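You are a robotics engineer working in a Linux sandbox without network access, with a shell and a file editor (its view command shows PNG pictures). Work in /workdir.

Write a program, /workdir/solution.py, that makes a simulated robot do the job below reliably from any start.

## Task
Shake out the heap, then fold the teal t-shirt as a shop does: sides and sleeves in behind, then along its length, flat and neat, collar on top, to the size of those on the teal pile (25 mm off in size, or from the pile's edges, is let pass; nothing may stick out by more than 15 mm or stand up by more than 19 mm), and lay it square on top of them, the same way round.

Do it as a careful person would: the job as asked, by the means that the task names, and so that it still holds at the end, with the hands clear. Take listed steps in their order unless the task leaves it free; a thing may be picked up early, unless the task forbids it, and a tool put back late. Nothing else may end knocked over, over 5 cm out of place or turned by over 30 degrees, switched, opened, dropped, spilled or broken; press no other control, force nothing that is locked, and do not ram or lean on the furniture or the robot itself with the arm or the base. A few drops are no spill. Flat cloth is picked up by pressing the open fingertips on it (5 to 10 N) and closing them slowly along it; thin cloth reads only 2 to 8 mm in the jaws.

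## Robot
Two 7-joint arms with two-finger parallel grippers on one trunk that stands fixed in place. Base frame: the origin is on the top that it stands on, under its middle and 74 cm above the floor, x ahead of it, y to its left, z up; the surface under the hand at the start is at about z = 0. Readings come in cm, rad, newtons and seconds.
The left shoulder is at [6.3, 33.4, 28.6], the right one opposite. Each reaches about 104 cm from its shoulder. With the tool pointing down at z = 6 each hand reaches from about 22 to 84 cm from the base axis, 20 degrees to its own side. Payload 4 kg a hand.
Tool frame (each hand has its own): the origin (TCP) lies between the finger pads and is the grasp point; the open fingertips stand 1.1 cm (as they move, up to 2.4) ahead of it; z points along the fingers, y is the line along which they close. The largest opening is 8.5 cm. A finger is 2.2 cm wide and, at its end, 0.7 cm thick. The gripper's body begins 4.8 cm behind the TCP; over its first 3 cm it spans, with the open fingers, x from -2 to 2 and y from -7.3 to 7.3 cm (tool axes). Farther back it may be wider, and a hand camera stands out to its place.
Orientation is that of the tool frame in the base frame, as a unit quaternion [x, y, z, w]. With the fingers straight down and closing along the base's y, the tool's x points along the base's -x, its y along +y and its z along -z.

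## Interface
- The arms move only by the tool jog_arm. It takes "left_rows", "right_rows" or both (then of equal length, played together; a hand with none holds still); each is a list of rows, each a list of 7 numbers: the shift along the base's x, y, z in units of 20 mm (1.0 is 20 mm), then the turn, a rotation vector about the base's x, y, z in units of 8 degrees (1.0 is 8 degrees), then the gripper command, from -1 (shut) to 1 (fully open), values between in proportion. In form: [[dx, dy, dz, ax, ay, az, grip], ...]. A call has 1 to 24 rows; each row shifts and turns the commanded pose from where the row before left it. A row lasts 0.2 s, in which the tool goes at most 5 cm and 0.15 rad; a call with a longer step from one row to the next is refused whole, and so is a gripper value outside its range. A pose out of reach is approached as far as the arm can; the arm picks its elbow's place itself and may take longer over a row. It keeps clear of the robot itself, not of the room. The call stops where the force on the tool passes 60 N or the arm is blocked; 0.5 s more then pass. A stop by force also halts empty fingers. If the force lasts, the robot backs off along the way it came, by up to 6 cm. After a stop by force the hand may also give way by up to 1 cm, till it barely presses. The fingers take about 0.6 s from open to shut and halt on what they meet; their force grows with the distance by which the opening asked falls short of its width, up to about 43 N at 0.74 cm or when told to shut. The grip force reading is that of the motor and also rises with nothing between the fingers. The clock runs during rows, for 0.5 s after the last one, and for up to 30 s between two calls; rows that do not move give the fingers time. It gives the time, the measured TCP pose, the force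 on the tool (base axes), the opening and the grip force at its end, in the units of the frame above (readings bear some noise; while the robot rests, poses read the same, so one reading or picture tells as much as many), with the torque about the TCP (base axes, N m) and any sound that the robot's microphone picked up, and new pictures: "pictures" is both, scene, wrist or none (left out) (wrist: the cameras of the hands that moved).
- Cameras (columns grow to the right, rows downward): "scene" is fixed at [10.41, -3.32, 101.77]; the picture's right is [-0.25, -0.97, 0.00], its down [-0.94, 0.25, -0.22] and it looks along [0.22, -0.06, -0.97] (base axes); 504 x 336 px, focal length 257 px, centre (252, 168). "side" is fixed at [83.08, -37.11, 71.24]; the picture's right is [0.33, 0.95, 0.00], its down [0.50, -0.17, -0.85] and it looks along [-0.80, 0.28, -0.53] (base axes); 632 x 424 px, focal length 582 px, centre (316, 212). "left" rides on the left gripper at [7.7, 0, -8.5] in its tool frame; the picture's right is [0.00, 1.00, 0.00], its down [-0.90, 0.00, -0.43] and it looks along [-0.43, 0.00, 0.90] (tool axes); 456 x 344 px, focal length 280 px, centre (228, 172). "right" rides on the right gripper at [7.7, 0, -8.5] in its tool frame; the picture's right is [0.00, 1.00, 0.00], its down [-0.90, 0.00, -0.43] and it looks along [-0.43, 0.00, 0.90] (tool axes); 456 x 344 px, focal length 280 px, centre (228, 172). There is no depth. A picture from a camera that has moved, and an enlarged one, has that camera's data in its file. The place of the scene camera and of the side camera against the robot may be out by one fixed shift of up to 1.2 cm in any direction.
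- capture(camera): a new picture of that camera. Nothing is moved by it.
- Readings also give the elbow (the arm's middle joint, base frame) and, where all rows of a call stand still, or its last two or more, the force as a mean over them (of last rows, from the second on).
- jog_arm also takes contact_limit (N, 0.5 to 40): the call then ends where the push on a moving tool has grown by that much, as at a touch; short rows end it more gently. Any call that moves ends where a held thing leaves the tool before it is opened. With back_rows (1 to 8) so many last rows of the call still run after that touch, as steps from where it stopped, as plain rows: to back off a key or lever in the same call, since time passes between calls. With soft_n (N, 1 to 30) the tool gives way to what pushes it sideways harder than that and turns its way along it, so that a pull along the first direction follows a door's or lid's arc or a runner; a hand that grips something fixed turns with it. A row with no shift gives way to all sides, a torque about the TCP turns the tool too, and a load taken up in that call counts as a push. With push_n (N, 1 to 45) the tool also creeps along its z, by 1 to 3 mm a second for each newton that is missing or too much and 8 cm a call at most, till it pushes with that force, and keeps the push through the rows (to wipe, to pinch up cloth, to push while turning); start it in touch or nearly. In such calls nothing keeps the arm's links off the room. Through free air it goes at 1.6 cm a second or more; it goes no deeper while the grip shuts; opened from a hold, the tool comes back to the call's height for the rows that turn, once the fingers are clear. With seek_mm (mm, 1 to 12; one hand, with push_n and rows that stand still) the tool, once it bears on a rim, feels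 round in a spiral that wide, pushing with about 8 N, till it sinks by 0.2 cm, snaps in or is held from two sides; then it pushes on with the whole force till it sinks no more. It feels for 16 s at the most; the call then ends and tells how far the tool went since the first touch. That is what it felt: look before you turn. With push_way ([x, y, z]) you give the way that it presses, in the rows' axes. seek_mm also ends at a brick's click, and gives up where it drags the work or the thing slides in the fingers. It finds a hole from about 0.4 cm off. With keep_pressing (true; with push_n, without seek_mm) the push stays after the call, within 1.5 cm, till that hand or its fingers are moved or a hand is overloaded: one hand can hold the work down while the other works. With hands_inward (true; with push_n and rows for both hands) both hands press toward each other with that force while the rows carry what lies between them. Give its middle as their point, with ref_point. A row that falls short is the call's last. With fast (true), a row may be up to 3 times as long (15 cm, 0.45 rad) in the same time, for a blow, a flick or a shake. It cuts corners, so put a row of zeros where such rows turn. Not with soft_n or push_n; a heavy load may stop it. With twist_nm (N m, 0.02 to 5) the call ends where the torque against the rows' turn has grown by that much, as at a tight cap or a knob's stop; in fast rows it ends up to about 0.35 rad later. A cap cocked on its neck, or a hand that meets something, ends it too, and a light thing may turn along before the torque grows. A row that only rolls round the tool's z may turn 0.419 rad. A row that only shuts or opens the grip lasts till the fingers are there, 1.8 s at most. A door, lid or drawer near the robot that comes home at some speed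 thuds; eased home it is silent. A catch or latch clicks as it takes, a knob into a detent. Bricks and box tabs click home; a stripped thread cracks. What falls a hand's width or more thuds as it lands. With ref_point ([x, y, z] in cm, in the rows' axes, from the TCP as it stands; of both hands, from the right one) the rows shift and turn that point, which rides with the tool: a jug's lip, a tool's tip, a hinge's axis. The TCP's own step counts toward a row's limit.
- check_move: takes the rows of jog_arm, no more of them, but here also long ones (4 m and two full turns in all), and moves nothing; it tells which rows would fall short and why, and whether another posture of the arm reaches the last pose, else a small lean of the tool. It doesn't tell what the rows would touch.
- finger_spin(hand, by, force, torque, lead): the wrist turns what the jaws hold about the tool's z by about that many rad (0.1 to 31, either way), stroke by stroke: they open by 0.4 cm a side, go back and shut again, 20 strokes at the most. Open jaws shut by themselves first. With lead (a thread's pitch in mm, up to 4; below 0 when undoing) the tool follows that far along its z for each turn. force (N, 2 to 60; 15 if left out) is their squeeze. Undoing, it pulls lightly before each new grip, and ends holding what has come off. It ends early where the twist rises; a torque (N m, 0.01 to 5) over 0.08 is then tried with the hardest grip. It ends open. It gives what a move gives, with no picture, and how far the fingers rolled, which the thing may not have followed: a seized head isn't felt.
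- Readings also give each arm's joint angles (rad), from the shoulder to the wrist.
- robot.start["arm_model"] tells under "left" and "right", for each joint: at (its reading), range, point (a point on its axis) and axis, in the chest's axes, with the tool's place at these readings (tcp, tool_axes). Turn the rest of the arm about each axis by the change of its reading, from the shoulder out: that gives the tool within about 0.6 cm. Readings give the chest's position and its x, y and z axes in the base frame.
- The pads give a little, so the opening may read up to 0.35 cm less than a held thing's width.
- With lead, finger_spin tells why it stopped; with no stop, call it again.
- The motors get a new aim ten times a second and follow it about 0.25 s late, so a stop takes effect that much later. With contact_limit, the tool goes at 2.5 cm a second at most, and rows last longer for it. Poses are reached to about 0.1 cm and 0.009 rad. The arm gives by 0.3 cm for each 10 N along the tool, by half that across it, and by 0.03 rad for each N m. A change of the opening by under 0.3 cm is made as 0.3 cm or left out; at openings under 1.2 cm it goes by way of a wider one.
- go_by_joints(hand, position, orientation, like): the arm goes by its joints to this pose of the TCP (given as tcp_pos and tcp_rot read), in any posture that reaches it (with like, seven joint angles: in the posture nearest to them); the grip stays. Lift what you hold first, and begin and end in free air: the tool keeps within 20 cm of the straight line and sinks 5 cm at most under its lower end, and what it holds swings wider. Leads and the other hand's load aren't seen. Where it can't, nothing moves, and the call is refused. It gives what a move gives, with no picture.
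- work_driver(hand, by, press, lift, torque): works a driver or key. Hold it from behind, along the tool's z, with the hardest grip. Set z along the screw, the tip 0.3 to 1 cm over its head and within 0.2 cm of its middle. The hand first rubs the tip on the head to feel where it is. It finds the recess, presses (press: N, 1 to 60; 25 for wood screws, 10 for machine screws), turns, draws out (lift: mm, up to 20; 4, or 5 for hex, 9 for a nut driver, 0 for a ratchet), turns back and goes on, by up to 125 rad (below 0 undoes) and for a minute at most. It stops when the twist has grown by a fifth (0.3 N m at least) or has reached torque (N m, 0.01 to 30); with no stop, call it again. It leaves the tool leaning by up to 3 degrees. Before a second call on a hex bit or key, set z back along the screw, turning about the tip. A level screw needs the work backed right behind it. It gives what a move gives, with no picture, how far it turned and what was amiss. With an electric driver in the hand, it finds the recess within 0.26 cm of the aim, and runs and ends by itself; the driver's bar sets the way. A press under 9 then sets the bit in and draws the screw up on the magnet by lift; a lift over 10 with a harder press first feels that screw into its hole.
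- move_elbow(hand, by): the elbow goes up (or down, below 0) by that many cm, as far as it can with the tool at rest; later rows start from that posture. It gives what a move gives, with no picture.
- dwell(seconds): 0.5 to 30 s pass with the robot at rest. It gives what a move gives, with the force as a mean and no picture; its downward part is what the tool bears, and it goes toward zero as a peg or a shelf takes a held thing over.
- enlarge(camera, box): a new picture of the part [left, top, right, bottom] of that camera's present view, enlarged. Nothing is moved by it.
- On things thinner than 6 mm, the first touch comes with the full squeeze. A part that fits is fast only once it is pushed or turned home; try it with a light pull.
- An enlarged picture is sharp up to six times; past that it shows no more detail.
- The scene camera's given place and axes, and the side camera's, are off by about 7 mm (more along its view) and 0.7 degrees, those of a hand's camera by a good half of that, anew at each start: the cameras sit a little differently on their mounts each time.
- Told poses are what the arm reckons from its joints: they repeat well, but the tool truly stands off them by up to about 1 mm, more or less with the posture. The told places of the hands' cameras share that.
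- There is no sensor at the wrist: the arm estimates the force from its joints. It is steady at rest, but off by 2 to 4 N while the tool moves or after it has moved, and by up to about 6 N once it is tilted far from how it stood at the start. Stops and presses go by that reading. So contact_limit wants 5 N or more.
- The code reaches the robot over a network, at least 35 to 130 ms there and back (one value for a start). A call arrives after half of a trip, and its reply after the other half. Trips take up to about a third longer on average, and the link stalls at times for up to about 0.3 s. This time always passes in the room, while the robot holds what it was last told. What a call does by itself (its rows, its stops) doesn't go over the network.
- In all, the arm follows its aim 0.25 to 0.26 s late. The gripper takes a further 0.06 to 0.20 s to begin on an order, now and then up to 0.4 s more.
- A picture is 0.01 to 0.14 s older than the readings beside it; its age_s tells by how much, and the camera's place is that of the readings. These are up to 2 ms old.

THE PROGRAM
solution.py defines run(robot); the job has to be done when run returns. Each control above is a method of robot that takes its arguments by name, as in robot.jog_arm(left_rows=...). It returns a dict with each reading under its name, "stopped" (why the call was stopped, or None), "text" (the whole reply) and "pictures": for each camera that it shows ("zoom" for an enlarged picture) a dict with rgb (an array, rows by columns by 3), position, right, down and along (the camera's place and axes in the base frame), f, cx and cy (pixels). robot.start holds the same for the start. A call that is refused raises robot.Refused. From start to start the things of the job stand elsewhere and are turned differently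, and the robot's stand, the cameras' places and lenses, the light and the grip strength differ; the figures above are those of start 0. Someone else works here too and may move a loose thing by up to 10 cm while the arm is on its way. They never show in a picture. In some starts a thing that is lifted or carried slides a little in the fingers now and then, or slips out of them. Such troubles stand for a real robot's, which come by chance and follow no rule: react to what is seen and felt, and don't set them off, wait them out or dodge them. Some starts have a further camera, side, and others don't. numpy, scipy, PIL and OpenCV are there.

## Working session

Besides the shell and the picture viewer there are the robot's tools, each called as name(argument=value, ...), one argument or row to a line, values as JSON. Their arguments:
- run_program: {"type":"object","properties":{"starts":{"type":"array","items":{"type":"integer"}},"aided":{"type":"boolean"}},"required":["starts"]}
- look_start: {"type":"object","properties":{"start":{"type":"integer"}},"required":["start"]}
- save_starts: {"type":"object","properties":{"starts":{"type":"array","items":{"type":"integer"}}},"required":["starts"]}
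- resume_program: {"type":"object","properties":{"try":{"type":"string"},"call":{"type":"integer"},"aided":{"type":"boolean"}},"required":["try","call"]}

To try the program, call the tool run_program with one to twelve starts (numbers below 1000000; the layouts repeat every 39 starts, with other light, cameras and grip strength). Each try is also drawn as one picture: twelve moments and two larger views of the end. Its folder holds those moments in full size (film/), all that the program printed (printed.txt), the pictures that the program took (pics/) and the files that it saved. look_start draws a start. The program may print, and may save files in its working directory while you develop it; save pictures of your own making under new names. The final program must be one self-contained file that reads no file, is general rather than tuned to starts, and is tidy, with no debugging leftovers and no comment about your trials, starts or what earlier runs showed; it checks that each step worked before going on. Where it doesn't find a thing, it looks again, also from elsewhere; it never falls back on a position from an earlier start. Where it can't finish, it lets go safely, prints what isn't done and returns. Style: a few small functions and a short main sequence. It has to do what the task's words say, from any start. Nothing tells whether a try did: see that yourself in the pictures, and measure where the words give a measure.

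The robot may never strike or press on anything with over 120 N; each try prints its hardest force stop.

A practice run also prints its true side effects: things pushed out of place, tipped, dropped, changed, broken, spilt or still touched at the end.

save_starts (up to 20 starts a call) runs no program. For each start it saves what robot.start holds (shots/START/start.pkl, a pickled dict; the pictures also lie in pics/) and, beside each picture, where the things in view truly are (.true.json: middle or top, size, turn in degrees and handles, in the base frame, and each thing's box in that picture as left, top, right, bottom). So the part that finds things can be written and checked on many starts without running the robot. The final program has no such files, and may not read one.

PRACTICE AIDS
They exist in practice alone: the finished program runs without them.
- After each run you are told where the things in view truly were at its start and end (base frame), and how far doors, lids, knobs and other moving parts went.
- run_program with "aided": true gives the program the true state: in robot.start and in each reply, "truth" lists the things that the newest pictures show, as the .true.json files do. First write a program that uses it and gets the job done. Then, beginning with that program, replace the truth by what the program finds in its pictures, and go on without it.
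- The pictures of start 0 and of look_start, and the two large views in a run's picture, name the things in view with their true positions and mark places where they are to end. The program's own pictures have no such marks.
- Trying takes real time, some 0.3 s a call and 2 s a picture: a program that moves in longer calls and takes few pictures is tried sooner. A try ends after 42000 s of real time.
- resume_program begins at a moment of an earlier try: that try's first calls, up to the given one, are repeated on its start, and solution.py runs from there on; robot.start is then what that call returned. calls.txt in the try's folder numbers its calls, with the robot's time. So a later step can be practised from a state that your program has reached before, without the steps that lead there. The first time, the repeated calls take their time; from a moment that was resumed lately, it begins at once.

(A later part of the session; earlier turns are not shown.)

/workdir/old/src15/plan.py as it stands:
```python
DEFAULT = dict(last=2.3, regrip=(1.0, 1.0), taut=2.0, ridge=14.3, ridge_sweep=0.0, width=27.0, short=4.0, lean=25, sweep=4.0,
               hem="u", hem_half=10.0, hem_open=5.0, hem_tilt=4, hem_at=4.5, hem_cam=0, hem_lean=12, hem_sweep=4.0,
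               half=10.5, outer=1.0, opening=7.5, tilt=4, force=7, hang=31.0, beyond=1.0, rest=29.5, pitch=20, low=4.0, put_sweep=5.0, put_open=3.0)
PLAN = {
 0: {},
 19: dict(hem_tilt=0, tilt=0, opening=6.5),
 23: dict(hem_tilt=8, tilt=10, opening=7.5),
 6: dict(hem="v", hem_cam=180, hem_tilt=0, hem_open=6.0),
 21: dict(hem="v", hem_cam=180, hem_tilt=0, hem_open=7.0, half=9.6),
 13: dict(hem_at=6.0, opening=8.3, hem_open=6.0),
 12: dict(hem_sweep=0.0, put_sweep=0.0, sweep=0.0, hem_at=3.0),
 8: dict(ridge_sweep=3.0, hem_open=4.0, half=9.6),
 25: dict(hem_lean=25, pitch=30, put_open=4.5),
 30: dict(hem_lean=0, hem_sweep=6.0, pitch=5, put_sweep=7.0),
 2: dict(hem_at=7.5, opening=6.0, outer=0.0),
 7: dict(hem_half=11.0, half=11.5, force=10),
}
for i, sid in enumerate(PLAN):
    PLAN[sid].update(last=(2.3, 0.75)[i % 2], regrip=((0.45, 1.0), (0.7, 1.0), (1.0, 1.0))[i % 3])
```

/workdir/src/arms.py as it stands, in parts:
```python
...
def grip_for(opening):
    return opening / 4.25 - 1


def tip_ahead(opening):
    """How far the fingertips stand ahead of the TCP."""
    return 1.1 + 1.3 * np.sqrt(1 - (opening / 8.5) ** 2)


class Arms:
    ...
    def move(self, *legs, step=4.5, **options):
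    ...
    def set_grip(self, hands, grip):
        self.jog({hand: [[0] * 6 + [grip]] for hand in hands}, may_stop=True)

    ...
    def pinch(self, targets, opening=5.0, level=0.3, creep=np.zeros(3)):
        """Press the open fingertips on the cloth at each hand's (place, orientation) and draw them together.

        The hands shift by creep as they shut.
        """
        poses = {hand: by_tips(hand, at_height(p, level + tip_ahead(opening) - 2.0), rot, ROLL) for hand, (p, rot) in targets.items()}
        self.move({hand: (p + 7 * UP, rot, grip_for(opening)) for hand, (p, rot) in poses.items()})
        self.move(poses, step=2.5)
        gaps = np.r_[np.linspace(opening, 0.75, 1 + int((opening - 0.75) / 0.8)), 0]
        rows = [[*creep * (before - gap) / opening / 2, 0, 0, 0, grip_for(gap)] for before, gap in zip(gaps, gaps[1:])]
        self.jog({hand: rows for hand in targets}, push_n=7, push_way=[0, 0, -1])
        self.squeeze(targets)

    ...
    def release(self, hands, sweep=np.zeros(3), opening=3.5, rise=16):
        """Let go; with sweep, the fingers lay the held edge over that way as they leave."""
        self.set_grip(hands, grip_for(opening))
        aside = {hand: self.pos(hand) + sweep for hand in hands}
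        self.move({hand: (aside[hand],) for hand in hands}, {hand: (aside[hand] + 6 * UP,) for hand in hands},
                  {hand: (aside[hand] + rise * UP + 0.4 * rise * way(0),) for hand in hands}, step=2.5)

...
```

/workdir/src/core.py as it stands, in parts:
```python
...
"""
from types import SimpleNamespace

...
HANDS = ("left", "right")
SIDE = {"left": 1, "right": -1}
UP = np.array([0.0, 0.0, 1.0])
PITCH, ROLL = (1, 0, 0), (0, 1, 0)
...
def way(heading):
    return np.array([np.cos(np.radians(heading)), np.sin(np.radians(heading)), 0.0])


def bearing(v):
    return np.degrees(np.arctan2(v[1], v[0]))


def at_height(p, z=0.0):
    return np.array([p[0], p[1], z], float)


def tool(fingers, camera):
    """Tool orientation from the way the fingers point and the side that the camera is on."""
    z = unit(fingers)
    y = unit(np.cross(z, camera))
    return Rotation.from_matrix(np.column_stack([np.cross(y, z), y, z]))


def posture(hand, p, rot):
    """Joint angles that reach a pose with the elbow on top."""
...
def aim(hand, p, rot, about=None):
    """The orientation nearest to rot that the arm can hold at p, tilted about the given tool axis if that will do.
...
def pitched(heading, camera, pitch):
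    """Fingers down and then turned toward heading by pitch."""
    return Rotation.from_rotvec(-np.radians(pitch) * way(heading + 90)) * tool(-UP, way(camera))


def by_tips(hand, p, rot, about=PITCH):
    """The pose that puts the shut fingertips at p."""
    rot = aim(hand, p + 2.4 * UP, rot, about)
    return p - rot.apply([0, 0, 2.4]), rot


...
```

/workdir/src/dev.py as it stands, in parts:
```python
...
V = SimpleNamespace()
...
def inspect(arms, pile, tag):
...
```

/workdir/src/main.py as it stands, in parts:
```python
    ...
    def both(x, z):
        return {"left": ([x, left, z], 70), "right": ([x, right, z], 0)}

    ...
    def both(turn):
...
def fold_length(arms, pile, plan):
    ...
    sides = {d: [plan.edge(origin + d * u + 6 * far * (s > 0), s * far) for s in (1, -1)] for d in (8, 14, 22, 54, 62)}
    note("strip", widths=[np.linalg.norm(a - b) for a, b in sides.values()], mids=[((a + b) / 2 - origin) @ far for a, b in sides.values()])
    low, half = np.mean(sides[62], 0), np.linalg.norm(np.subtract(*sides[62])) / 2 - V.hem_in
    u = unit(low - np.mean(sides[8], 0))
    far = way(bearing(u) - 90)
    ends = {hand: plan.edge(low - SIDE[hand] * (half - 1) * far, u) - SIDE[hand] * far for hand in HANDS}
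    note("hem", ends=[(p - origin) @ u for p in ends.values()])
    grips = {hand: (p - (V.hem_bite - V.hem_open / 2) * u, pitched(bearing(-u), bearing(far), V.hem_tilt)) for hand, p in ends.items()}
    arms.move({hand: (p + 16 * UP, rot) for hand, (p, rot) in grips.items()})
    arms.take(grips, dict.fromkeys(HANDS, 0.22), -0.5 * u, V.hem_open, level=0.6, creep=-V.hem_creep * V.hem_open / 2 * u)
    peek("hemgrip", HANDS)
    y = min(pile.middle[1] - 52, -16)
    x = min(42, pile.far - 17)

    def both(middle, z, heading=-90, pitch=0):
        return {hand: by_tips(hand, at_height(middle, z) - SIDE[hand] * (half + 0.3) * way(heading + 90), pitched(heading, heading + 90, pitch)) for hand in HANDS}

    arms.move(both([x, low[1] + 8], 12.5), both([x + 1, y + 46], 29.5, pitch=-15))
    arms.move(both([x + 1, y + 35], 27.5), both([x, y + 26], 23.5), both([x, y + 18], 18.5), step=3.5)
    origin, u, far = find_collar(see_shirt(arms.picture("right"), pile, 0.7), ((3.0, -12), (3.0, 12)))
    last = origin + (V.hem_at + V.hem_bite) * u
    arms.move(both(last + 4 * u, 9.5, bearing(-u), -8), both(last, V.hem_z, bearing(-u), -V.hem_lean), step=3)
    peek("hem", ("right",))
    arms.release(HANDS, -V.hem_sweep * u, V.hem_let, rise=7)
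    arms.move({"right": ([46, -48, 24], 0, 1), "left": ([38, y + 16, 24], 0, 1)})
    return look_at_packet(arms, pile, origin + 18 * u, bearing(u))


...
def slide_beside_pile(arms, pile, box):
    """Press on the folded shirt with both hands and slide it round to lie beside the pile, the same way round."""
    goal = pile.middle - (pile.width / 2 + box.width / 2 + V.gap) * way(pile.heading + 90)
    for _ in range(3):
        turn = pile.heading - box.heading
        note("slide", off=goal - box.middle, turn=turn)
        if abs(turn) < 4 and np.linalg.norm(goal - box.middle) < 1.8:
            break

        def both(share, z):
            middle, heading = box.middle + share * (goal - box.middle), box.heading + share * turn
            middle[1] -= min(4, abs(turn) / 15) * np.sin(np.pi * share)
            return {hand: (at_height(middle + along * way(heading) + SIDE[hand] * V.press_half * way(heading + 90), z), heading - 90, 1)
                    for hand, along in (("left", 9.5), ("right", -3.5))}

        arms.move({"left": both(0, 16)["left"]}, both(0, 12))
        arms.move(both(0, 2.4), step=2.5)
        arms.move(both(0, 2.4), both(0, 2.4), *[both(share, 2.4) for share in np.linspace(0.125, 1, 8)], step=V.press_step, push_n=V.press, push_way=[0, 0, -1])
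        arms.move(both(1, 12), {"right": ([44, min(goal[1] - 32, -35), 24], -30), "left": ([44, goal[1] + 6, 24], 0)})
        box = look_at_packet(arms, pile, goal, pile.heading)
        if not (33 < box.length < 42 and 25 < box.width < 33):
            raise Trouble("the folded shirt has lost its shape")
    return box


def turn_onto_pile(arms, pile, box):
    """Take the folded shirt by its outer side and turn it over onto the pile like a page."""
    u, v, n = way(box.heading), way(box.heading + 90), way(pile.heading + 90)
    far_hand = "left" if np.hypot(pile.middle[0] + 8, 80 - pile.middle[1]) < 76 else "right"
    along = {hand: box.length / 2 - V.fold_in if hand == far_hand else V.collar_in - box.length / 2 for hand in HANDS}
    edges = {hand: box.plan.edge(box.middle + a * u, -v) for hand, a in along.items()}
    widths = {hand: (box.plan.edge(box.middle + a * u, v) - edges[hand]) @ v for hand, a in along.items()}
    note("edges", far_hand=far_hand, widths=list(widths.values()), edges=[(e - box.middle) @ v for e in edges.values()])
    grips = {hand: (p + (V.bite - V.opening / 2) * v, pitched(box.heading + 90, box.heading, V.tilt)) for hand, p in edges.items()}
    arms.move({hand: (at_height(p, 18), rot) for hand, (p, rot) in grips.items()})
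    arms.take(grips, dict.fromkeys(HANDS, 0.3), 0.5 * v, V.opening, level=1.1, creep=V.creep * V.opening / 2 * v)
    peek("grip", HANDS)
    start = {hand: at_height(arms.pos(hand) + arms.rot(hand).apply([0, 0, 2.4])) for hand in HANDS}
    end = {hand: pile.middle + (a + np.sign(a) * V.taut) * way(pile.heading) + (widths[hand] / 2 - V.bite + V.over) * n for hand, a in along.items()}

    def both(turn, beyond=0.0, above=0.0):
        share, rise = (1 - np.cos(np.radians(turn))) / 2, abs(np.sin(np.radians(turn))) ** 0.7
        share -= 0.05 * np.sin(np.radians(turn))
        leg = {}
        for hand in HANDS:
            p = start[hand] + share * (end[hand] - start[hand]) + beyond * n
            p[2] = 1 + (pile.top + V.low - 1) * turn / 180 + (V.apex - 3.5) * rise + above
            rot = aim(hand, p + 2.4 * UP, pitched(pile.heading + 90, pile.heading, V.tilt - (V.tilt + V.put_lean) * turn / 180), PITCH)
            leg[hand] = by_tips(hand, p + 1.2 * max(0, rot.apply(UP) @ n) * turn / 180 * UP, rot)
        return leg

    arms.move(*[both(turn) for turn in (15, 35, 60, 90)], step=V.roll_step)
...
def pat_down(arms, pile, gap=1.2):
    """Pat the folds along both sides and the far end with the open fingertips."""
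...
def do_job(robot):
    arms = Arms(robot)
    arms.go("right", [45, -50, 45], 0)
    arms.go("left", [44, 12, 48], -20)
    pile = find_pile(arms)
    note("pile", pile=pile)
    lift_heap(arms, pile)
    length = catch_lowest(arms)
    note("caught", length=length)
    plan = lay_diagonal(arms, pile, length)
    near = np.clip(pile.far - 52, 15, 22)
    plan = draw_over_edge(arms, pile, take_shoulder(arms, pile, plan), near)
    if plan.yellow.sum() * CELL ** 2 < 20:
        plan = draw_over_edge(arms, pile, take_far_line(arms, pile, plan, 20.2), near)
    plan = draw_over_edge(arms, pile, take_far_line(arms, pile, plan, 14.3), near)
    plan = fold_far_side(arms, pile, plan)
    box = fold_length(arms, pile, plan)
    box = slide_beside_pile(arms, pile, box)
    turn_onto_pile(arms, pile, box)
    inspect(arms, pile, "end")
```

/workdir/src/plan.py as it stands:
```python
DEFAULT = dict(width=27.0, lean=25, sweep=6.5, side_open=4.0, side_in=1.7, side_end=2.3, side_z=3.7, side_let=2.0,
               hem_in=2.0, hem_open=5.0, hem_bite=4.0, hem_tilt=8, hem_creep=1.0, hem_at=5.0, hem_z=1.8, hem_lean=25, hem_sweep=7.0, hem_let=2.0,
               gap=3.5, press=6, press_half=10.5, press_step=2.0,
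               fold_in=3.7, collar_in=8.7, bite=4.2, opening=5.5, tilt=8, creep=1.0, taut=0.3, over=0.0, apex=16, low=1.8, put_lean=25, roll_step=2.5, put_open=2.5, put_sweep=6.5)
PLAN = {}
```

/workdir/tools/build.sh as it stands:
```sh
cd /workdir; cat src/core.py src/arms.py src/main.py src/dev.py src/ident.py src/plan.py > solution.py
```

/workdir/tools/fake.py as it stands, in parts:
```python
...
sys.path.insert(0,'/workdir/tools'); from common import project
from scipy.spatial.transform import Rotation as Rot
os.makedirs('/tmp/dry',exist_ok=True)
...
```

```bash
cd /workdir; sh tools/build.sh; time python tools/fake.py 0 19 21 12 2 7 25 8 6 13 23 30
```

```text
start 0 time 232 turn_onto_pile
    ('fold_length', 'arms') (0.31, [[26.0, -20.0, 4.0], [49.0, -24.0, 4.0], 28, 13])
    ('fold_length/release/set_grip', 'arms') (0.31, [[26.0, -20.0, 4.0], [49.0, -24.0, 4.0], 28, 13])
    ('fold_length/release', 'arms') (-3.46, [[25.0, -27.0, 10.0], [48.0, -30.0, 10.0], 29, 14])
    ('turn_onto_pile', 'arms') (-1.13, [[52.0, 25.0, 18.0], [27.0, 25.0, 18.0], 16, 29])
    ('turn_onto_pile/set_grip', 'arms') (0.05, [[52.0, 35.0, 9.0], [27.0, 34.0, 9.0], 15, 29])
start 19 time 239 turn_onto_pile
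    ('fold_length/take/pinch', 'arms') (-1.17, [[17.0, 14.0, 3.0], [40.0, 14.0, 3.0], 27, 27])
    ('fold_length', 'arms') (1.48, [[20.0, 13.0, 5.0], [42.0, 13.0, 5.0], 28, 27])
    ('fold_length/release', 'arms') (0.96, [[27.0, -16.0, 10.0], [51.0, -19.0, 10.0], 29, 14])
    ('turn_onto_pile', 'arms') (1.57, [[57.0, 23.0, 19.0], [33.0, 22.0, 19.0], 17, 29])
start 21 time 234 turn_onto_pile
    ('fold_length', 'arms') (1.13, [[28.0, -24.0, 4.0], [51.0, -28.0, 4.0], 28, 14])
    ('fold_length/release/set_grip', 'arms') (1.13, [[28.0, -24.0, 4.0], [51.0, -28.0, 4.0], 28, 14])
    ('fold_length/release', 'arms') (-2.56, [[27.0, -31.0, 10.0], [50.0, -35.0, 10.0], 29, 14])
    ('turn_onto_pile', 'arms') (0.04, [[27.0, -23.0, 18.0], [51.0, -25.0, 18.0], 29, 16])
    ('turn_onto_pile/take/pinch', 'arms') (0.39, [[27.0, -24.0, 14.0], [51.0, -25.0, 14.0], 29, 15])
start 12 time 235 turn_onto_pile
    ('fold_length', 'arms') (2.95, [[28.0, -14.0, 4.0], [52.0, -18.0, 4.0], 28, 14])
    ('fold_length/release/set_grip', 'arms') (2.95, [[28.0, -14.0, 4.0], [52.0, -18.0, 4.0], 28, 14])
    ('fold_length/release', 'arms') (-0.46, [[27.0, -21.0, 10.0], [51.0, -25.0, 10.0], 28, 14])
    ('turn_onto_pile', 'arms') (0.68, [[55.0, 24.0, 19.0], [31.0, 23.0, 19.0], 16, 29])
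start 2 time 241 turn_onto_pile
    ('fold_length/take/pinch', 'arms') (-0.93, [[17.0, 14.0, 3.0], [40.0, 14.0, 3.0], 27, 27])
    ('fold_length', 'arms') (1.71, [[20.0, 12.0, 5.0], [43.0, 12.0, 5.0], 28, 27])
    ('fold_length/release', 'arms') (0.89, [[27.0, -16.0, 10.0], [51.0, -19.0, 10.0], 29, 14])
    ('turn_onto_pile', 'arms') (0.11, [[63.0, 23.0, 19.0], [38.0, 21.0, 19.0], 23, 29])
start 7 time 238 turn_onto_pile
    ('fold_length', 'arms') (2.96, [[28.0, -14.0, 4.0], [51.0, -18.0, 4.0], 28, 14])
    ('fold_length/release/set_grip', 'arms') (2.96, [[28.0, -14.0, 4.0], [51.0, -18.0, 4.0], 28, 14])
    ('fold_length/release', 'arms') (-0.48, [[27.0, -21.0, 10.0], [51.0, -25.0, 10.0], 28, 14])
    ('turn_onto_pile/take/pinch', 'arms') (2.6, [[63.0, -12.0, 10.0], [40.0, -15.0, 11.0], 27, 29])
    ('turn_onto_pile', 'arms') (1.54, [[60.0, 25.0, 19.0], [36.0, 22.0, 19.0], 23, 29])
start 25 time 236 turn_onto_pile
    ('fold_length/release', 'arms') (0.68, [[27.0, -17.0, 10.0], [51.0, -20.0, 10.0], 29, 14])
    ('turn_onto_pile', 'arms') (1.25, [[57.0, 28.0, 19.0], [33.0, 28.0, 19.0], 17, 29])
start 8 time 239 turn_onto_pile
    ('fold_length/release', 'arms') (0.91, [[27.0, -16.0, 10.0], [51.0, -19.0, 10.0], 29, 14])
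    ('turn_onto_pile', 'arms') (-1.55, [[64.0, 19.0, 19.0], [40.0, 19.0, 19.0], 22, 29])
start 6 time 241 turn_onto_pile
    ('fold_length/release', 'arms') (0.89, [[27.0, -16.0, 10.0], [51.0, -19.0, 10.0], 29, 14])
    ('turn_onto_pile/take/pinch', 'arms') (2.24, [[68.0, -4.0, 11.0], [44.0, -5.0, 11.0], 25, 29])
    ('turn_onto_pile', 'arms') (-1.17, [[68.0, 22.0, 19.0], [43.0, 21.0, 19.0], 22, 29])
start 13 time 239 turn_onto_pile
    ('fold_length', 'arms') (0.83, [[28.0, -22.0, 4.0], [52.0, -26.0, 4.0], 28, 13])
    ('fold_length/release/set_grip', 'arms') (0.83, [[28.0, -22.0, 4.0], [52.0, -26.0, 4.0], 28, 13])
    ('fold_length/release', 'arms') (-3.15, [[27.0, -29.0, 10.0], [51.0, -33.0, 10.0], 29, 14])
    ('turn_onto_pile', 'arms') (-3.51, [[46.0, -22.0, 18.0], [70.0, -19.0, 18.0], 29, 22])
    ('turn_onto_pile/take/pinch', 'arms') (-2.43, [[46.0, -22.0, 14.0], [70.0, -19.0, 14.0], 29, 21])
    ('turn_onto_pile/set_grip', 'arms') (2.41, [[39.0, 31.0, 9.0], [62.0, 33.0, 9.0], 40, 36])
start 23 time 238 turn_onto_pile
    ('fold_length', 'arms') (1.1, [[28.0, -24.0, 4.0], [52.0, -28.0, 4.0], 28, 14])
    ('fold_length/release/set_grip', 'arms') (1.1, [[28.0, -24.0, 4.0], [52.0, -28.0, 4.0], 28, 14])
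    ('fold_length/release', 'arms') (-2.57, [[27.0, -31.0, 10.0], [51.0, -35.0, 10.0], 29, 14])
    ('turn_onto_pile', 'arms') (-0.87, [[43.0, -24.0, 18.0], [67.0, -23.0, 18.0], 29, 22])
    ('turn_onto_pile/take/pinch', 'arms') (0.36, [[43.0, -24.0, 14.0], [67.0, -23.0, 14.0], 29, 22])
start 30 time 238 turn_onto_pile
    ('fold_length', 'arms') (2.78, [[31.0, -19.0, 13.0], [53.0, -28.0, 13.0], 29, 15])
    ('fold_length/release/set_grip', 'arms') (2.79, [[28.0, -15.0, 4.0], [52.0, -18.0, 4.0], 28, 14])
    ('fold_length/release', 'arms') (-0.63, [[27.0, -22.0, 10.0], [51.0, -25.0, 10.0], 28, 14])
    ('turn_onto_pile', 'arms') (-0.78, [[62.0, 21.0, 19.0], [38.0, 24.0, 19.0], 22, 29])
real	0m17.711s
user	0m17.671s
sys	0m0.392s
```

```bash
cd /workdir; python - <<'E'
import re
s=open('src/core.py').read()
s=s.replace('''def by_tips(hand, p, rot, about=PITCH):
    """The pose that puts the shut fingertips at p."""
    rot = aim(hand, p + 2.4 * UP, rot, about)
    return p - rot.apply([0, 0, 2.4]), rot
''','''def links(hand, p, rot):
    """Points along the middle of the arm, from its shoulder to its gripper."""
    shoulder, (swing, lean) = np.array([6.0, 33.0 * SIDE[hand], 28.57]), posture(hand, p, rot)[:2]
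    elbow = shoulder + 42.08 * (np.sin(lean) * way(-SIDE[hand] * np.degrees(swing)) + np.cos(lean) * UP)
    joints = [shoulder, elbow, p - rot.apply([0, 0, 30.95]), p - rot.apply([0, 0, 8])]
    return np.concatenate([np.linspace(a, b, 10) for a, b in zip(joints, joints[1:])])


def by_tips(targets, about=PITCH, apart=14.5):
    """Poses that put each hand's shut fingertips at its (place, orientation), leaning sideways if that keeps the arms apart."""
    def pose(hand, roll):
        p, rot = targets[hand]
        rot = rot if isinstance(rot, Rotation) else tool(-UP, way(rot))
        rot = aim(hand, p + 2.4 * UP, rot * Rotation.from_euler("y", roll, degrees=True), about)
        return p - rot.apply([0, 0, 2.4]), rot

    poses = {hand: pose(hand, 0) for hand in targets}
    if len(poses) < 2 or distance.cdist(*[links(hand, *poses[hand]) for hand in HANDS]).min() > apart:
        return poses
    choices = [[(roll, pose(hand, roll)) for roll in range(-24, 25, 6)] for hand in HANDS]
    choices = [[(roll, pose, links(hand, *pose)) for roll, pose in c] for hand, c in zip(HANDS, choices)]
    best = max(product(*choices), key=lambda c: min(apart, distance.cdist(c[0][2], c[1][2]).min()) - (c[0][0] ** 2 + c[1][0] ** 2) / 400)
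    return {hand: c[1] for hand, c in zip(HANDS, best)}
''')
s=s.replace('from types import SimpleNamespace','from itertools import product\nfrom types import SimpleNamespace').replace('from scipy.spatial.transform','from scipy.spatial import distance\nfrom scipy.spatial.transform')
open('src/core.py','w').write(s)
s=open('src/arms.py').read()
s=s.replace('''        poses = {hand: by_tips(hand, at_height(p, level + tip_ahead(opening) - 2.0), rot, ROLL) for hand, (p, rot) in targets.items()}
        self.move({hand: (p + 7 * UP, rot, grip_for(opening)) for hand, (p, rot) in poses.items()})
''','''        above, poses = (by_tips({hand: (at_height(p, level + tip_ahead(opening) + z), rot) for hand, (p, rot) in targets.items()}, ROLL) for z in (4.0, -2.0))
        self.move({hand: (*pose, grip_for(opening)) for hand, pose in above.items()})
''')
open('src/arms.py','w').write(s)
s=open('src/main.py').read()
s=s.replace('''    arms.move({hand: (p + 16 * UP, rot) for hand, (p, rot) in grips.items()})
''','''    arms.move(by_tips({hand: (p + 13 * UP, rot) for hand, (p, rot) in grips.items()}, ROLL))
''')
s=s.replace('''        return {hand: by_tips(hand, at_height(middle, z) - SIDE[hand] * (half + 0.3) * way(heading + 90), pitched(heading, heading + 90, pitch)) for hand in HANDS}
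''','''        return by_tips({hand: (at_height(middle, z) - SIDE[hand] * (half + 0.3) * way(heading + 90),
                               pitched(heading, heading + 90, max(pitch, -V.hem_lean_left) if hand == "left" else pitch)) for hand in HANDS})
''')
s=s.replace('''    arms.release(HANDS, -V.hem_sweep * u, V.hem_let, rise=7)
    arms.move({"right": ([46, -48, 24], 0, 1), "left": ([38, y + 16, 24], 0, 1)})
''','''    arms.set_grip(HANDS, grip_for(V.hem_let))
    arms.move(*[both(last - V.hem_sweep * u, V.hem_z + z, bearing(-u), -V.hem_lean) for z in (0, 5)], step=2.5)
    arms.move({"right": ([46, -48, 24], 0, 1), "left": ([38, y + 16, 24], 0, 1)})
''')
s=s.replace('''    arms.move({hand: (at_height(p, 18), rot) for hand, (p, rot) in grips.items()})
''','''    arms.move(by_tips({hand: (at_height(p, 12), rot) for hand, (p, rot) in grips.items()}, ROLL))
''')
s=s.replace('''            rot = aim(hand, p + 2.4 * UP, pitched(pile.heading + 90, pile.heading, V.tilt - (V.tilt + V.put_lean) * turn / 180), PITCH)
            leg[hand] = by_tips(hand, p + 1.2 * max(0, rot.apply(UP) @ n) * turn / 180 * UP, rot)
        return leg
''','''            lean = -V.put_lean if hand == "left" else V.put_lean_right
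            rot = aim(hand, p + 2.4 * UP, pitched(pile.heading + 90, pile.heading, V.tilt + (lean - V.tilt) * turn / 180), PITCH)
            leg[hand] = (p + 1.2 * max(0, rot.apply(UP) @ n) * turn / 180 * UP, rot)
        return by_tips(leg)
''')
open('src/main.py','w').write(s)
s=open('src/plan.py').read()
s=s.replace('hem_lean=25,','hem_lean=25, hem_lean_left=10,').replace('put_lean=25,','put_lean=25, put_lean_right=20,')
open('src/plan.py','w').write(s)
E
sh tools/build.sh; time python tools/fake.py 0 19 21 12 2 7 25 8 6 13 23 30
```

```text
start 0 time 232 turn_onto_pile
    ('turn_onto_pile', 'arms') (3.0, [[47.0, -16.0, 21.0], [32.0, -25.0, 17.0], 42, 40])
start 19 time 238 turn_onto_pile
start 21 time 234 turn_onto_pile
    ('turn_onto_pile', 'arms') (2.96, [[28.0, -22.0, 18.0], [50.0, -28.0, 16.0], 29, 24])
start 12 time 235 turn_onto_pile
start 2 time 241 turn_onto_pile
start 7 time 238 turn_onto_pile
start 25 time 235 turn_onto_pile
start 8 time 239 turn_onto_pile
start 6 time 241 turn_onto_pile
start 13 time 239 turn_onto_pile
    ('turn_onto_pile', 'arms') (-0.34, [[47.0, -19.0, 21.0], [63.0, -25.0, 17.0], 29, 24])
    ('turn_onto_pile/take/pinch', 'arms') (2.03, [[46.0, -23.0, 12.0], [70.0, -19.0, 12.0], 28, 17])
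start 23 time 237 turn_onto_pile
    ('turn_onto_pile', 'arms') (0.48, [[44.0, -21.0, 21.0], [61.0, -28.0, 17.0], 29, 24])
start 30 time 237 turn_onto_pile
real	0m18.088s
user	0m18.022s
sys	0m0.392s
```

```bash
cd /workdir; python - <<'E'
s=open('src/main.py').read()
s=s.replace('''    arms.move(by_tips({hand: (at_height(p, 12), rot) for hand, (p, rot) in grips.items()}, ROLL))
''','''    above = by_tips({hand: (at_height(p, 10), rot) for hand, (p, rot) in grips.items()}, ROLL)
    arms.move({"left": above["left"]}, above)
''')
s=s.replace('''    inspect(arms, pile, "end")''','''    inspect(arms, pile, "end")
    if V.pat:
        pat_down(arms, pile)
        inspect(arms, pile, "pat")''')
open('src/main.py','w').write(s)
s=open('src/plan.py').read()
s=s.replace('put_sweep=6.5)','put_sweep=6.5, pat=0)')
s=s.replace('PLAN = {}','''STD = dict(tilt=0, creep=0, opening=5.0, bite=5.7)
PLAN = {0: dict(pat=1), 19: dict(press=4, apex=13), 21: dict(hem_bite=3.2, hem_open=4, hem_sweep=6, apex=22, pat=1), 12: dict(press=8, bite=3.4, opening=4.5, pat=1),
        2: dict(tilt=12, low=2.3), 7: dict(STD, side_open=3.2, side_in=1.4, pat=1), 25: dict(press_step=1.2, hem_tilt=0, hem_creep=0, hem_bite=5.0, hem_at=4.0), 8: dict(apex=13, side_sweep=8, sweep=8),
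        6: dict(STD, press=8), 13: dict(hem_bite=3.2, hem_open=4, hem_sweep=6), 23: dict(press=4, tilt=12), 30: dict(press=8, apex=20, side_open=3.2, side_in=1.4)}''')
open('src/plan.py','w').write(s)
E
sh tools/build.sh; time python tools/fake.py 0 19 21 12 2 7 25 8 6 13 23 30
```

```text
start 0 time 263 turn_onto_pile
    ('turn_onto_pile', 'arms') (2.31, [[52.0, -20.0, 12.0], [37.0, -31.0, 19.0], 29, 33])
start 19 time 239 turn_onto_pile
start 21 time 264 turn_onto_pile
start 12 time 266 turn_onto_pile
start 2 time 242 turn_onto_pile
start 7 time 269 turn_onto_pile
start 25 time 239 turn_onto_pile
start 8 time 240 turn_onto_pile
start 6 time 242 turn_onto_pile
start 13 time 240 turn_onto_pile
    ('turn_onto_pile', 'arms') (1.25, [[45.0, -23.0, 12.0], [53.0, -33.0, 20.0], 40, 43])
start 23 time 238 turn_onto_pile
    ('turn_onto_pile', 'arms') (2.33, [[42.0, -25.0, 12.0], [55.0, -33.0, 18.0], 40, 39])
start 30 time 238 turn_onto_pile
real	0m18.296s
user	0m18.224s
sys	0m0.432s
```

```bash
cd /workdir; sed -i 's/{"right": (\[44, min(goal\[1\] - 32, -35), 24\], -30)/{"right": ([44, goal[1] - 44, 24], -30)/; s/arms.move({"left": above\["left"\]}, above)/arms.move({"left": above["left"], "right": (above["right"][0] + [0, -18, 6],)}, above)/' src/main.py; sh tools/build.sh; time python tools/fake.py 0 19 21 12 2 7 25 8 6 13 23 30
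```

```text
start 0 time 263 turn_onto_pile
start 19 time 239 turn_onto_pile
start 21 time 264 turn_onto_pile
start 12 time 265 turn_onto_pile
start 2 time 242 turn_onto_pile
start 7 time 269 turn_onto_pile
start 25 time 239 turn_onto_pile
start 8 time 239 turn_onto_pile
start 6 time 241 turn_onto_pile
start 13 time 240 turn_onto_pile
    ('turn_onto_pile', 'arms') (1.21, [[45.0, -23.0, 12.0], [69.0, -37.0, 18.0], 29, 17])
start 23 time 237 turn_onto_pile
    ('turn_onto_pile', 'arms') (0.44, [[42.0, -25.0, 12.0], [66.0, -41.0, 18.0], 29, 16])
start 30 time 238 turn_onto_pile
real	0m18.216s
user	0m18.162s
sys	0m0.416s
```

```bash
cd /workdir; sed -i 's/above\["right"\]\[0\] + \[0, -18, 6\]/[46, above["right"][0][1] - 28, 16]/' src/main.py; sh tools/build.sh; time python tools/fake.py 0 21 2 6 13 23 30
```

```text
start 0 time 263 turn_onto_pile
start 21 time 264 turn_onto_pile
start 2 time 242 turn_onto_pile
start 6 time 242 turn_onto_pile
start 13 time 240 turn_onto_pile
    ('turn_onto_pile', 'arms') (2.68, [[45.0, -23.0, 12.0], [69.0, -19.0, 12.0], 28, 16])
start 23 time 238 turn_onto_pile
    ('turn_onto_pile', 'arms') (2.91, [[42.0, -25.0, 12.0], [66.0, -23.0, 12.0], 28, 16])
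start 30 time 238 turn_onto_pile
real	0m10.920s
user	0m10.942s
sys	0m0.272s
```

run_program(
  starts=[0,19,21,12,2,7,25,8,6,13,23,30],
  aided=true,
)

```text
start 0: the program ran to its end; ended at 280 s after 118 calls; force stops 0; side effects: none; picture: runs/016_start0/film.png
truly, at the start (base frame, cm): teal t-shirt middle [18.2, -11.7, 4.4], its own corners (two of the hem, then the upper outer ends) [[27.6, -12.3, 0.4], [16.8, -13.4, 0.2], [28.1, -0.2, 1.2], [24.0, -18.6, 0.1]], the middle of its top edge [7.7, -6.9, 0.4], 12% lying open; folded teal t-shirt middle [36.9, 24.4, 2.9], turned 90.0 degrees; folded teal t-shirt middle [35.1, 25.3, 0.9], turned 87.0 degrees
truly, at the end (base frame, cm): teal t-shirt middle [38.9, -9.5, 1.0], its own corners (two of the hem, then the upper outer ends) [[23.0, -2.9, 2.7], [24.4, -18.9, 1.7], [30.6, -17.8, 1.0], [36.1, -17.2, 0.8]], the middle of its top edge [20.6, -10.3, 0.2], 30% lying open; folded teal t-shirt middle [36.9, 24.4, 2.9], turned 90.0 degrees; folded teal t-shirt middle [35.1, 25.3, 0.9], turned 87.0 degrees
trouble stopped in row 3 (left hand): the held thing left the tool; the commanded pose is now the measured one

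start 19: the program ran to its end; ended at 421 s after 163 calls; force stops 0; side effects: none; picture: runs/016_start19/film.png
truly, at the start (base frame, cm): teal t-shirt middle [17.0, 4.4, 4.4], its own corners (two of the hem, then the upper outer ends) [[26.3, 2.4, 0.4], [15.5, 2.9, 0.2], [28.5, 14.4, 1.2], [21.8, -3.3, 0.1]], the middle of its top edge [7.4, 10.7, 0.4], 12% lying open; folded teal t-shirt middle [41.4, 40.4, 2.9], turned 93.0 degrees; folded teal t-shirt middle [39.7, 40.7, 0.9], turned 91.0 degrees
truly, at the end (base frame, cm): teal t-shirt middle [47.0, 38.0, 5.2], its own corners (two of the hem, then the upper outer ends) [[62.1, 31.9, 1.3], [57.5, 44.5, 4.0], [34.1, 33.9, 4.0], [36.1, 41.6, 4.8]], the middle of its top edge [25.3, 38.4, 4.1], 31% lying open; folded teal t-shirt middle [41.4, 40.4, 2.9], turned 93.0 degrees; folded teal t-shirt middle [39.7, 40.7, 0.9], turned 91.0 degrees

start 21: the program ran to its end; ended at 390 s after 162 calls; force stops 0; side effects: none; picture: runs/016_start21/film.png
truly, at the start (base frame, cm): teal t-shirt middle [22.0, -16.5, 4.4], its own corners (two of the hem, then the upper outer ends) [[31.3, -18.2, 0.4], [20.5, -18.1, 0.2], [33.1, -6.2, 1.2], [27.1, -24.1, 0.1]], the middle of its top edge [12.2, -10.5, 0.4], 12% lying open; folded teal t-shirt middle [39.0, 20.0, 2.9], turned 86.0 degrees
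truly, at the end (base frame, cm): teal t-shirt middle [41.9, 18.9, 4.9], its own corners (two of the hem, then the upper outer ends) [[29.4, 5.5, 3.5], [30.7, 29.9, 5.2], [34.9, 22.0, 4.4], [38.3, 17.1, 4.4]], the middle of its top edge [23.6, 17.3, 4.1], 32% lying open; folded teal t-shirt middle [39.0, 20.0, 2.9], turned 86.0 degrees; folded teal t-shirt middle [37.4, 21.4, 0.9], turned 83.0 degrees

start 12: the program ran to its end; ended at 288 s after 114 calls; force stops 0; side effects: none; picture: runs/016_start12/film.png
truly, at the start (base frame, cm): teal t-shirt middle [25.8, -6.4, 4.4], its own corners (two of the hem, then the upper outer ends) [[35.2, -5.4, 0.4], [24.8, -8.4, 0.2], [33.5, 6.6, 1.2], [32.8, -12.3, 0.1]], the middle of its top edge [14.7, -3.5, 0.4], 12% lying open; folded teal t-shirt middle [40.0, 30.3, 2.9], turned 93.0 degrees; folded teal t-shirt middle [38.3, 30.8, 0.9], turned 90.0 degrees
truly, at the end (base frame, cm): teal t-shirt middle [43.6, -0.3, 1.1], its own corners (two of the hem, then the upper outer ends) [[28.0, 4.5, 1.3], [29.8, -9.9, 1.3], [38.6, 3.2, 2.2], [39.5, -6.4, 1.3]], the middle of its top edge [25.3, -1.5, 0.2], 29% lying open; folded teal t-shirt middle [40.0, 30.3, 2.9], turned 93.0 degrees; folded teal t-shirt middle [38.3, 30.8, 0.9], turned 90.0 degrees
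trouble stopped in row 3 (left hand): the held thing left the tool; the commanded pose is now the measured one

start 2: the program ran to its end; ended at 324 s after 142 calls; force stops 0; side effects: none; picture: runs/016_start2/film.png
truly, at the start (base frame, cm): teal t-shirt middle [21.3, 5.7, 4.4], its own corners (two of the hem, then the upper outer ends) [[30.7, 6.4, 0.4], [20.2, 3.8, 0.2], [29.5, 18.5, 1.2], [28.1, -0.4, 0.1]], the middle of its top edge [10.3, 9.0, 0.4], 12% lying open; folded teal t-shirt middle [46.4, 39.9, 2.9], turned 94.0 degrees; folded teal t-shirt middle [44.7, 40.2, 0.9], turned 91.0 degrees
truly, at the end (base frame, cm): teal t-shirt middle [51.2, 34.1, 5.4], its own corners (two of the hem, then the upper outer ends) [[34.8, 33.7, 4.1], [38.1, 43.0, 5.6], [49.3, 22.8, 4.0], [50.7, 30.2, 8.5]], the middle of its top edge [44.3, 16.3, 1.5], 27% lying open; folded teal t-shirt middle [46.4, 39.9, 2.9], turned 94.0 degrees; folded teal t-shirt middle [44.7, 40.2, 0.9], turned 91.0 degrees

start 7: the program ran to its end; ended at 394 s after 159 calls; force stops 0; side effects: none; picture: runs/016_start7/film.png
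truly, at the start (base frame, cm): teal t-shirt middle [21.0, -4.1, 4.4], its own corners (two of the hem, then the upper outer ends) [[30.4, -3.1, 0.4], [19.9, -6.0, 0.2], [28.8, 8.9, 1.2], [27.9, -10.0, 0.1]], the middle of its top edge [9.8, -1.0, 0.4], 12% lying open; folded teal t-shirt middle [44.4, 30.3, 2.9], turned 96.0 degrees; folded teal t-shirt middle [42.8, 30.3, 0.9], turned 93.0 degrees
truly, at the end (base frame, cm): teal t-shirt middle [51.2, 25.9, 4.8], its own corners (two of the hem, then the upper outer ends) [[33.6, 19.5, 4.1], [32.1, 36.9, 5.7], [45.7, 24.1, 7.0], [52.0, 20.5, 6.6]], the middle of its top edge [46.6, 10.2, 0.3], 30% lying open; folded teal t-shirt middle [44.2, 31.8, 2.9], turned 101.0 degrees; folded teal t-shirt middle [42.8, 30.6, 0.9], turned 95.0 degrees

start 25: the program ran to its end; ended at 382 s after 149 calls; force stops 0; side effects: none; picture: runs/016_start25/film.png
truly, at the start (base frame, cm): teal t-shirt middle [48.2, -13.9, 4.4], its own corners (two of the hem, then the upper outer ends) [[49.0, -23.2, 0.3], [46.4, -12.8, 0.2], [60.7, -21.9, 1.2], [42.3, -20.7, 0.1]], the middle of its top edge [51.4, -2.9, 0.5], 12% lying open
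truly, at the end (base frame, cm): teal t-shirt middle [46.9, 31.9, 5.3], its own corners (two of the hem, then the upper outer ends) [[36.4, 27.4, 4.6], [30.3, 40.8, 5.5], [44.3, 23.8, 4.9], [43.5, 31.9, 5.7]], the middle of its top edge [30.3, 26.4, 4.3], 28% lying open; folded teal t-shirt middle [43.0, 34.9, 2.9], turned 90.0 degrees; folded teal t-shirt middle [41.3, 35.8, 0.9], turned 87.0 degrees

start 8: the program ran to its end; ended at 308 s after 118 calls; force stops 0; side effects: none; picture: runs/016_start8/film.png
truly, at the start (base frame, cm): teal t-shirt middle [57.8, -12.2, 4.4], its own corners (two of the hem, then the upper outer ends) [[57.0, -2.8, 0.3], [59.6, -13.2, 0.2], [45.2, -4.1, 1.2], [63.7, -5.3, 0.1]], the middle of its top edge [54.6, -23.1, 0.5], 12% lying open
truly, at the end (base frame, cm): teal t-shirt middle [51.7, 4.1, 1.1], its own corners (two of the hem, then the upper outer ends) [[37.1, 8.9, 2.5], [38.0, -0.5, 1.0], [45.9, 10.1, 1.5], [47.3, -1.4, 0.8]], the middle of its top edge [33.3, 3.4, 0.2], 29% lying open; folded teal t-shirt middle [49.7, 36.6, 2.9], turned 91.0 degrees; folded teal t-shirt middle [47.9, 37.4, 0.9], turned 88.0 degrees
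truly, parts that move: brown carton back bottom flap turns from 90 (shut) to 0 (open) degrees: 0 at the start, 0 to 0 on the way, 0 at the end; brown carton front bottom flap turns from 90 (shut) to 0 (open) degrees: 0 at the start, 0 to 0 on the way, 0 at the end; brown carton left bottom flap turns from 90 (shut) to 0 (open) degrees: 0 at the start, 0 to 0 on the way, 0 at the end
trouble stopped in row 3 (left hand): the held thing left the tool; the commanded pose is now the measured one

start 6: the program ran to its end; ended at 358 s after 151 calls; force stops 0; side effects: none; picture: runs/016_start6/film.png
truly, at the start (base frame, cm): teal t-shirt middle [25.0, 5.4, 4.4], its own corners (two of the hem, then the upper outer ends) [[34.4, 5.2, 0.4], [23.7, 3.6, 0.2], [34.3, 17.3, 1.2], [31.2, -1.3, 0.1]], the middle of its top edge [14.3, 9.6, 0.4], 12% lying open; folded teal t-shirt middle [52.2, 39.5, 2.9], turned 91.0 degrees; folded teal t-shirt middle [50.4, 40.1, 0.9], turned 89.0 degrees
truly, at the end (base frame, cm): teal t-shirt middle [54.4, 38.9, 5.2], its own corners (two of the hem, then the upper outer ends) [[40.0, 36.1, 4.3], [45.6, 47.5, 4.6], [47.1, 33.4, 4.4], [48.9, 40.2, 4.9]], the middle of its top edge [35.4, 38.8, 4.1], 31% lying open; folded teal t-shirt middle [52.2, 39.5, 2.9], turned 91.0 degrees; folded teal t-shirt middle [50.4, 40.1, 0.9], turned 89.0 degrees

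start 13: the program ran to its end; ended at 348 s after 146 calls; force stops 0; side effects: none; picture: runs/016_start13/film.png
truly, at the start (base frame, cm): teal t-shirt middle [53.2, -28.8, 4.4], its own corners (two of the hem, then the upper outer ends) [[54.0, -38.2, 0.3], [51.4, -27.8, 0.2], [65.8, -36.9, 1.2], [47.3, -35.7, 0.1]], the middle of its top edge [56.4, -17.9, 0.5], 12% lying open; folded teal t-shirt middle [49.8, 22.4, 2.9], turned 97.0 degrees; folded teal t-shirt middle [48.1, 22.3, 0.9], turned 94.0 degrees
truly, at the end (base frame, cm): teal t-shirt middle [52.4, 20.2, 5.0], its own corners (two of the hem, then the upper outer ends) [[41.2, 7.5, 5.5], [39.8, 27.9, 5.3], [47.1, 13.8, 4.4], [46.2, 23.1, 5.1]], the middle of its top edge [34.6, 15.8, 4.1], 30% lying open; folded teal t-shirt middle [49.8, 22.5, 2.9], turned 97.0 degrees; folded teal t-shirt middle [48.1, 22.3, 0.9], turned 94.0 degrees

start 23: the program ran to its end; ended at 338 s after 142 calls; force stops 0; side effects: none; picture: runs/016_start23/film.png
truly, at the start (base frame, cm): teal t-shirt middle [34.7, -15.7, 4.4], its own corners (two of the hem, then the upper outer ends) [[43.9, -17.9, 0.4], [33.1, -17.2, 0.2], [46.5, -6.2, 1.2], [39.3, -23.6, 0.1]], the middle of its top edge [25.3, -9.1, 0.4], 12% lying open; folded teal t-shirt middle [50.3, 20.2, 2.9], turned 92.0 degrees; folded teal t-shirt middle [48.5, 20.8, 0.9], turned 89.0 degrees
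truly, at the end (base frame, cm): teal t-shirt middle [54.8, 18.8, 5.1], its own corners (two of the hem, then the upper outer ends) [[38.9, 9.4, 4.9], [37.8, 23.8, 5.6], [51.7, 12.9, 5.6], [50.3, 23.2, 5.2]], the middle of its top edge [39.4, 13.2, 6.1], 29% lying open; folded teal t-shirt middle [50.3, 20.2, 2.9], turned 92.0 degrees; folded teal t-shirt middle [48.5, 20.8, 0.9], turned 89.0 degrees

start 30: the program ran to its end; ended at 343 s after 130 calls; force stops 0; side effects: none; picture: runs/016_start30/film.png
truly, at the start (base frame, cm): teal t-shirt middle [28.5, -6.2, 4.4], its own corners (two of the hem, then the upper outer ends) [[37.6, -3.8, 0.4], [27.8, -8.3, 0.2], [34.3, 7.8, 1.2], [36.2, -11.0, 0.1]], the middle of its top edge [17.1, -4.9, 0.4], 12% lying open; folded teal t-shirt middle [48.3, 29.9, 2.9], turned 81.0 degrees; folded teal t-shirt middle [46.9, 31.1, 0.9], turned 79.0 degrees
truly, at the end (base frame, cm): teal t-shirt middle [46.4, -2.1, 1.1], its own corners (two of the hem, then the upper outer ends) [[34.2, 7.7, 2.0], [32.6, -9.0, 1.1], [43.0, 7.3, 1.6], [40.4, -6.3, 0.9]], the middle of its top edge [27.9, -0.1, 0.2], 29% lying open; folded teal t-shirt middle [48.3, 29.9, 2.9], turned 81.0 degrees; folded teal t-shirt middle [46.9, 31.1, 0.9], turned 79.0 degrees
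trouble stopped in row 3 (left hand): the held thing left the tool; the commanded pose is now the measured one
```

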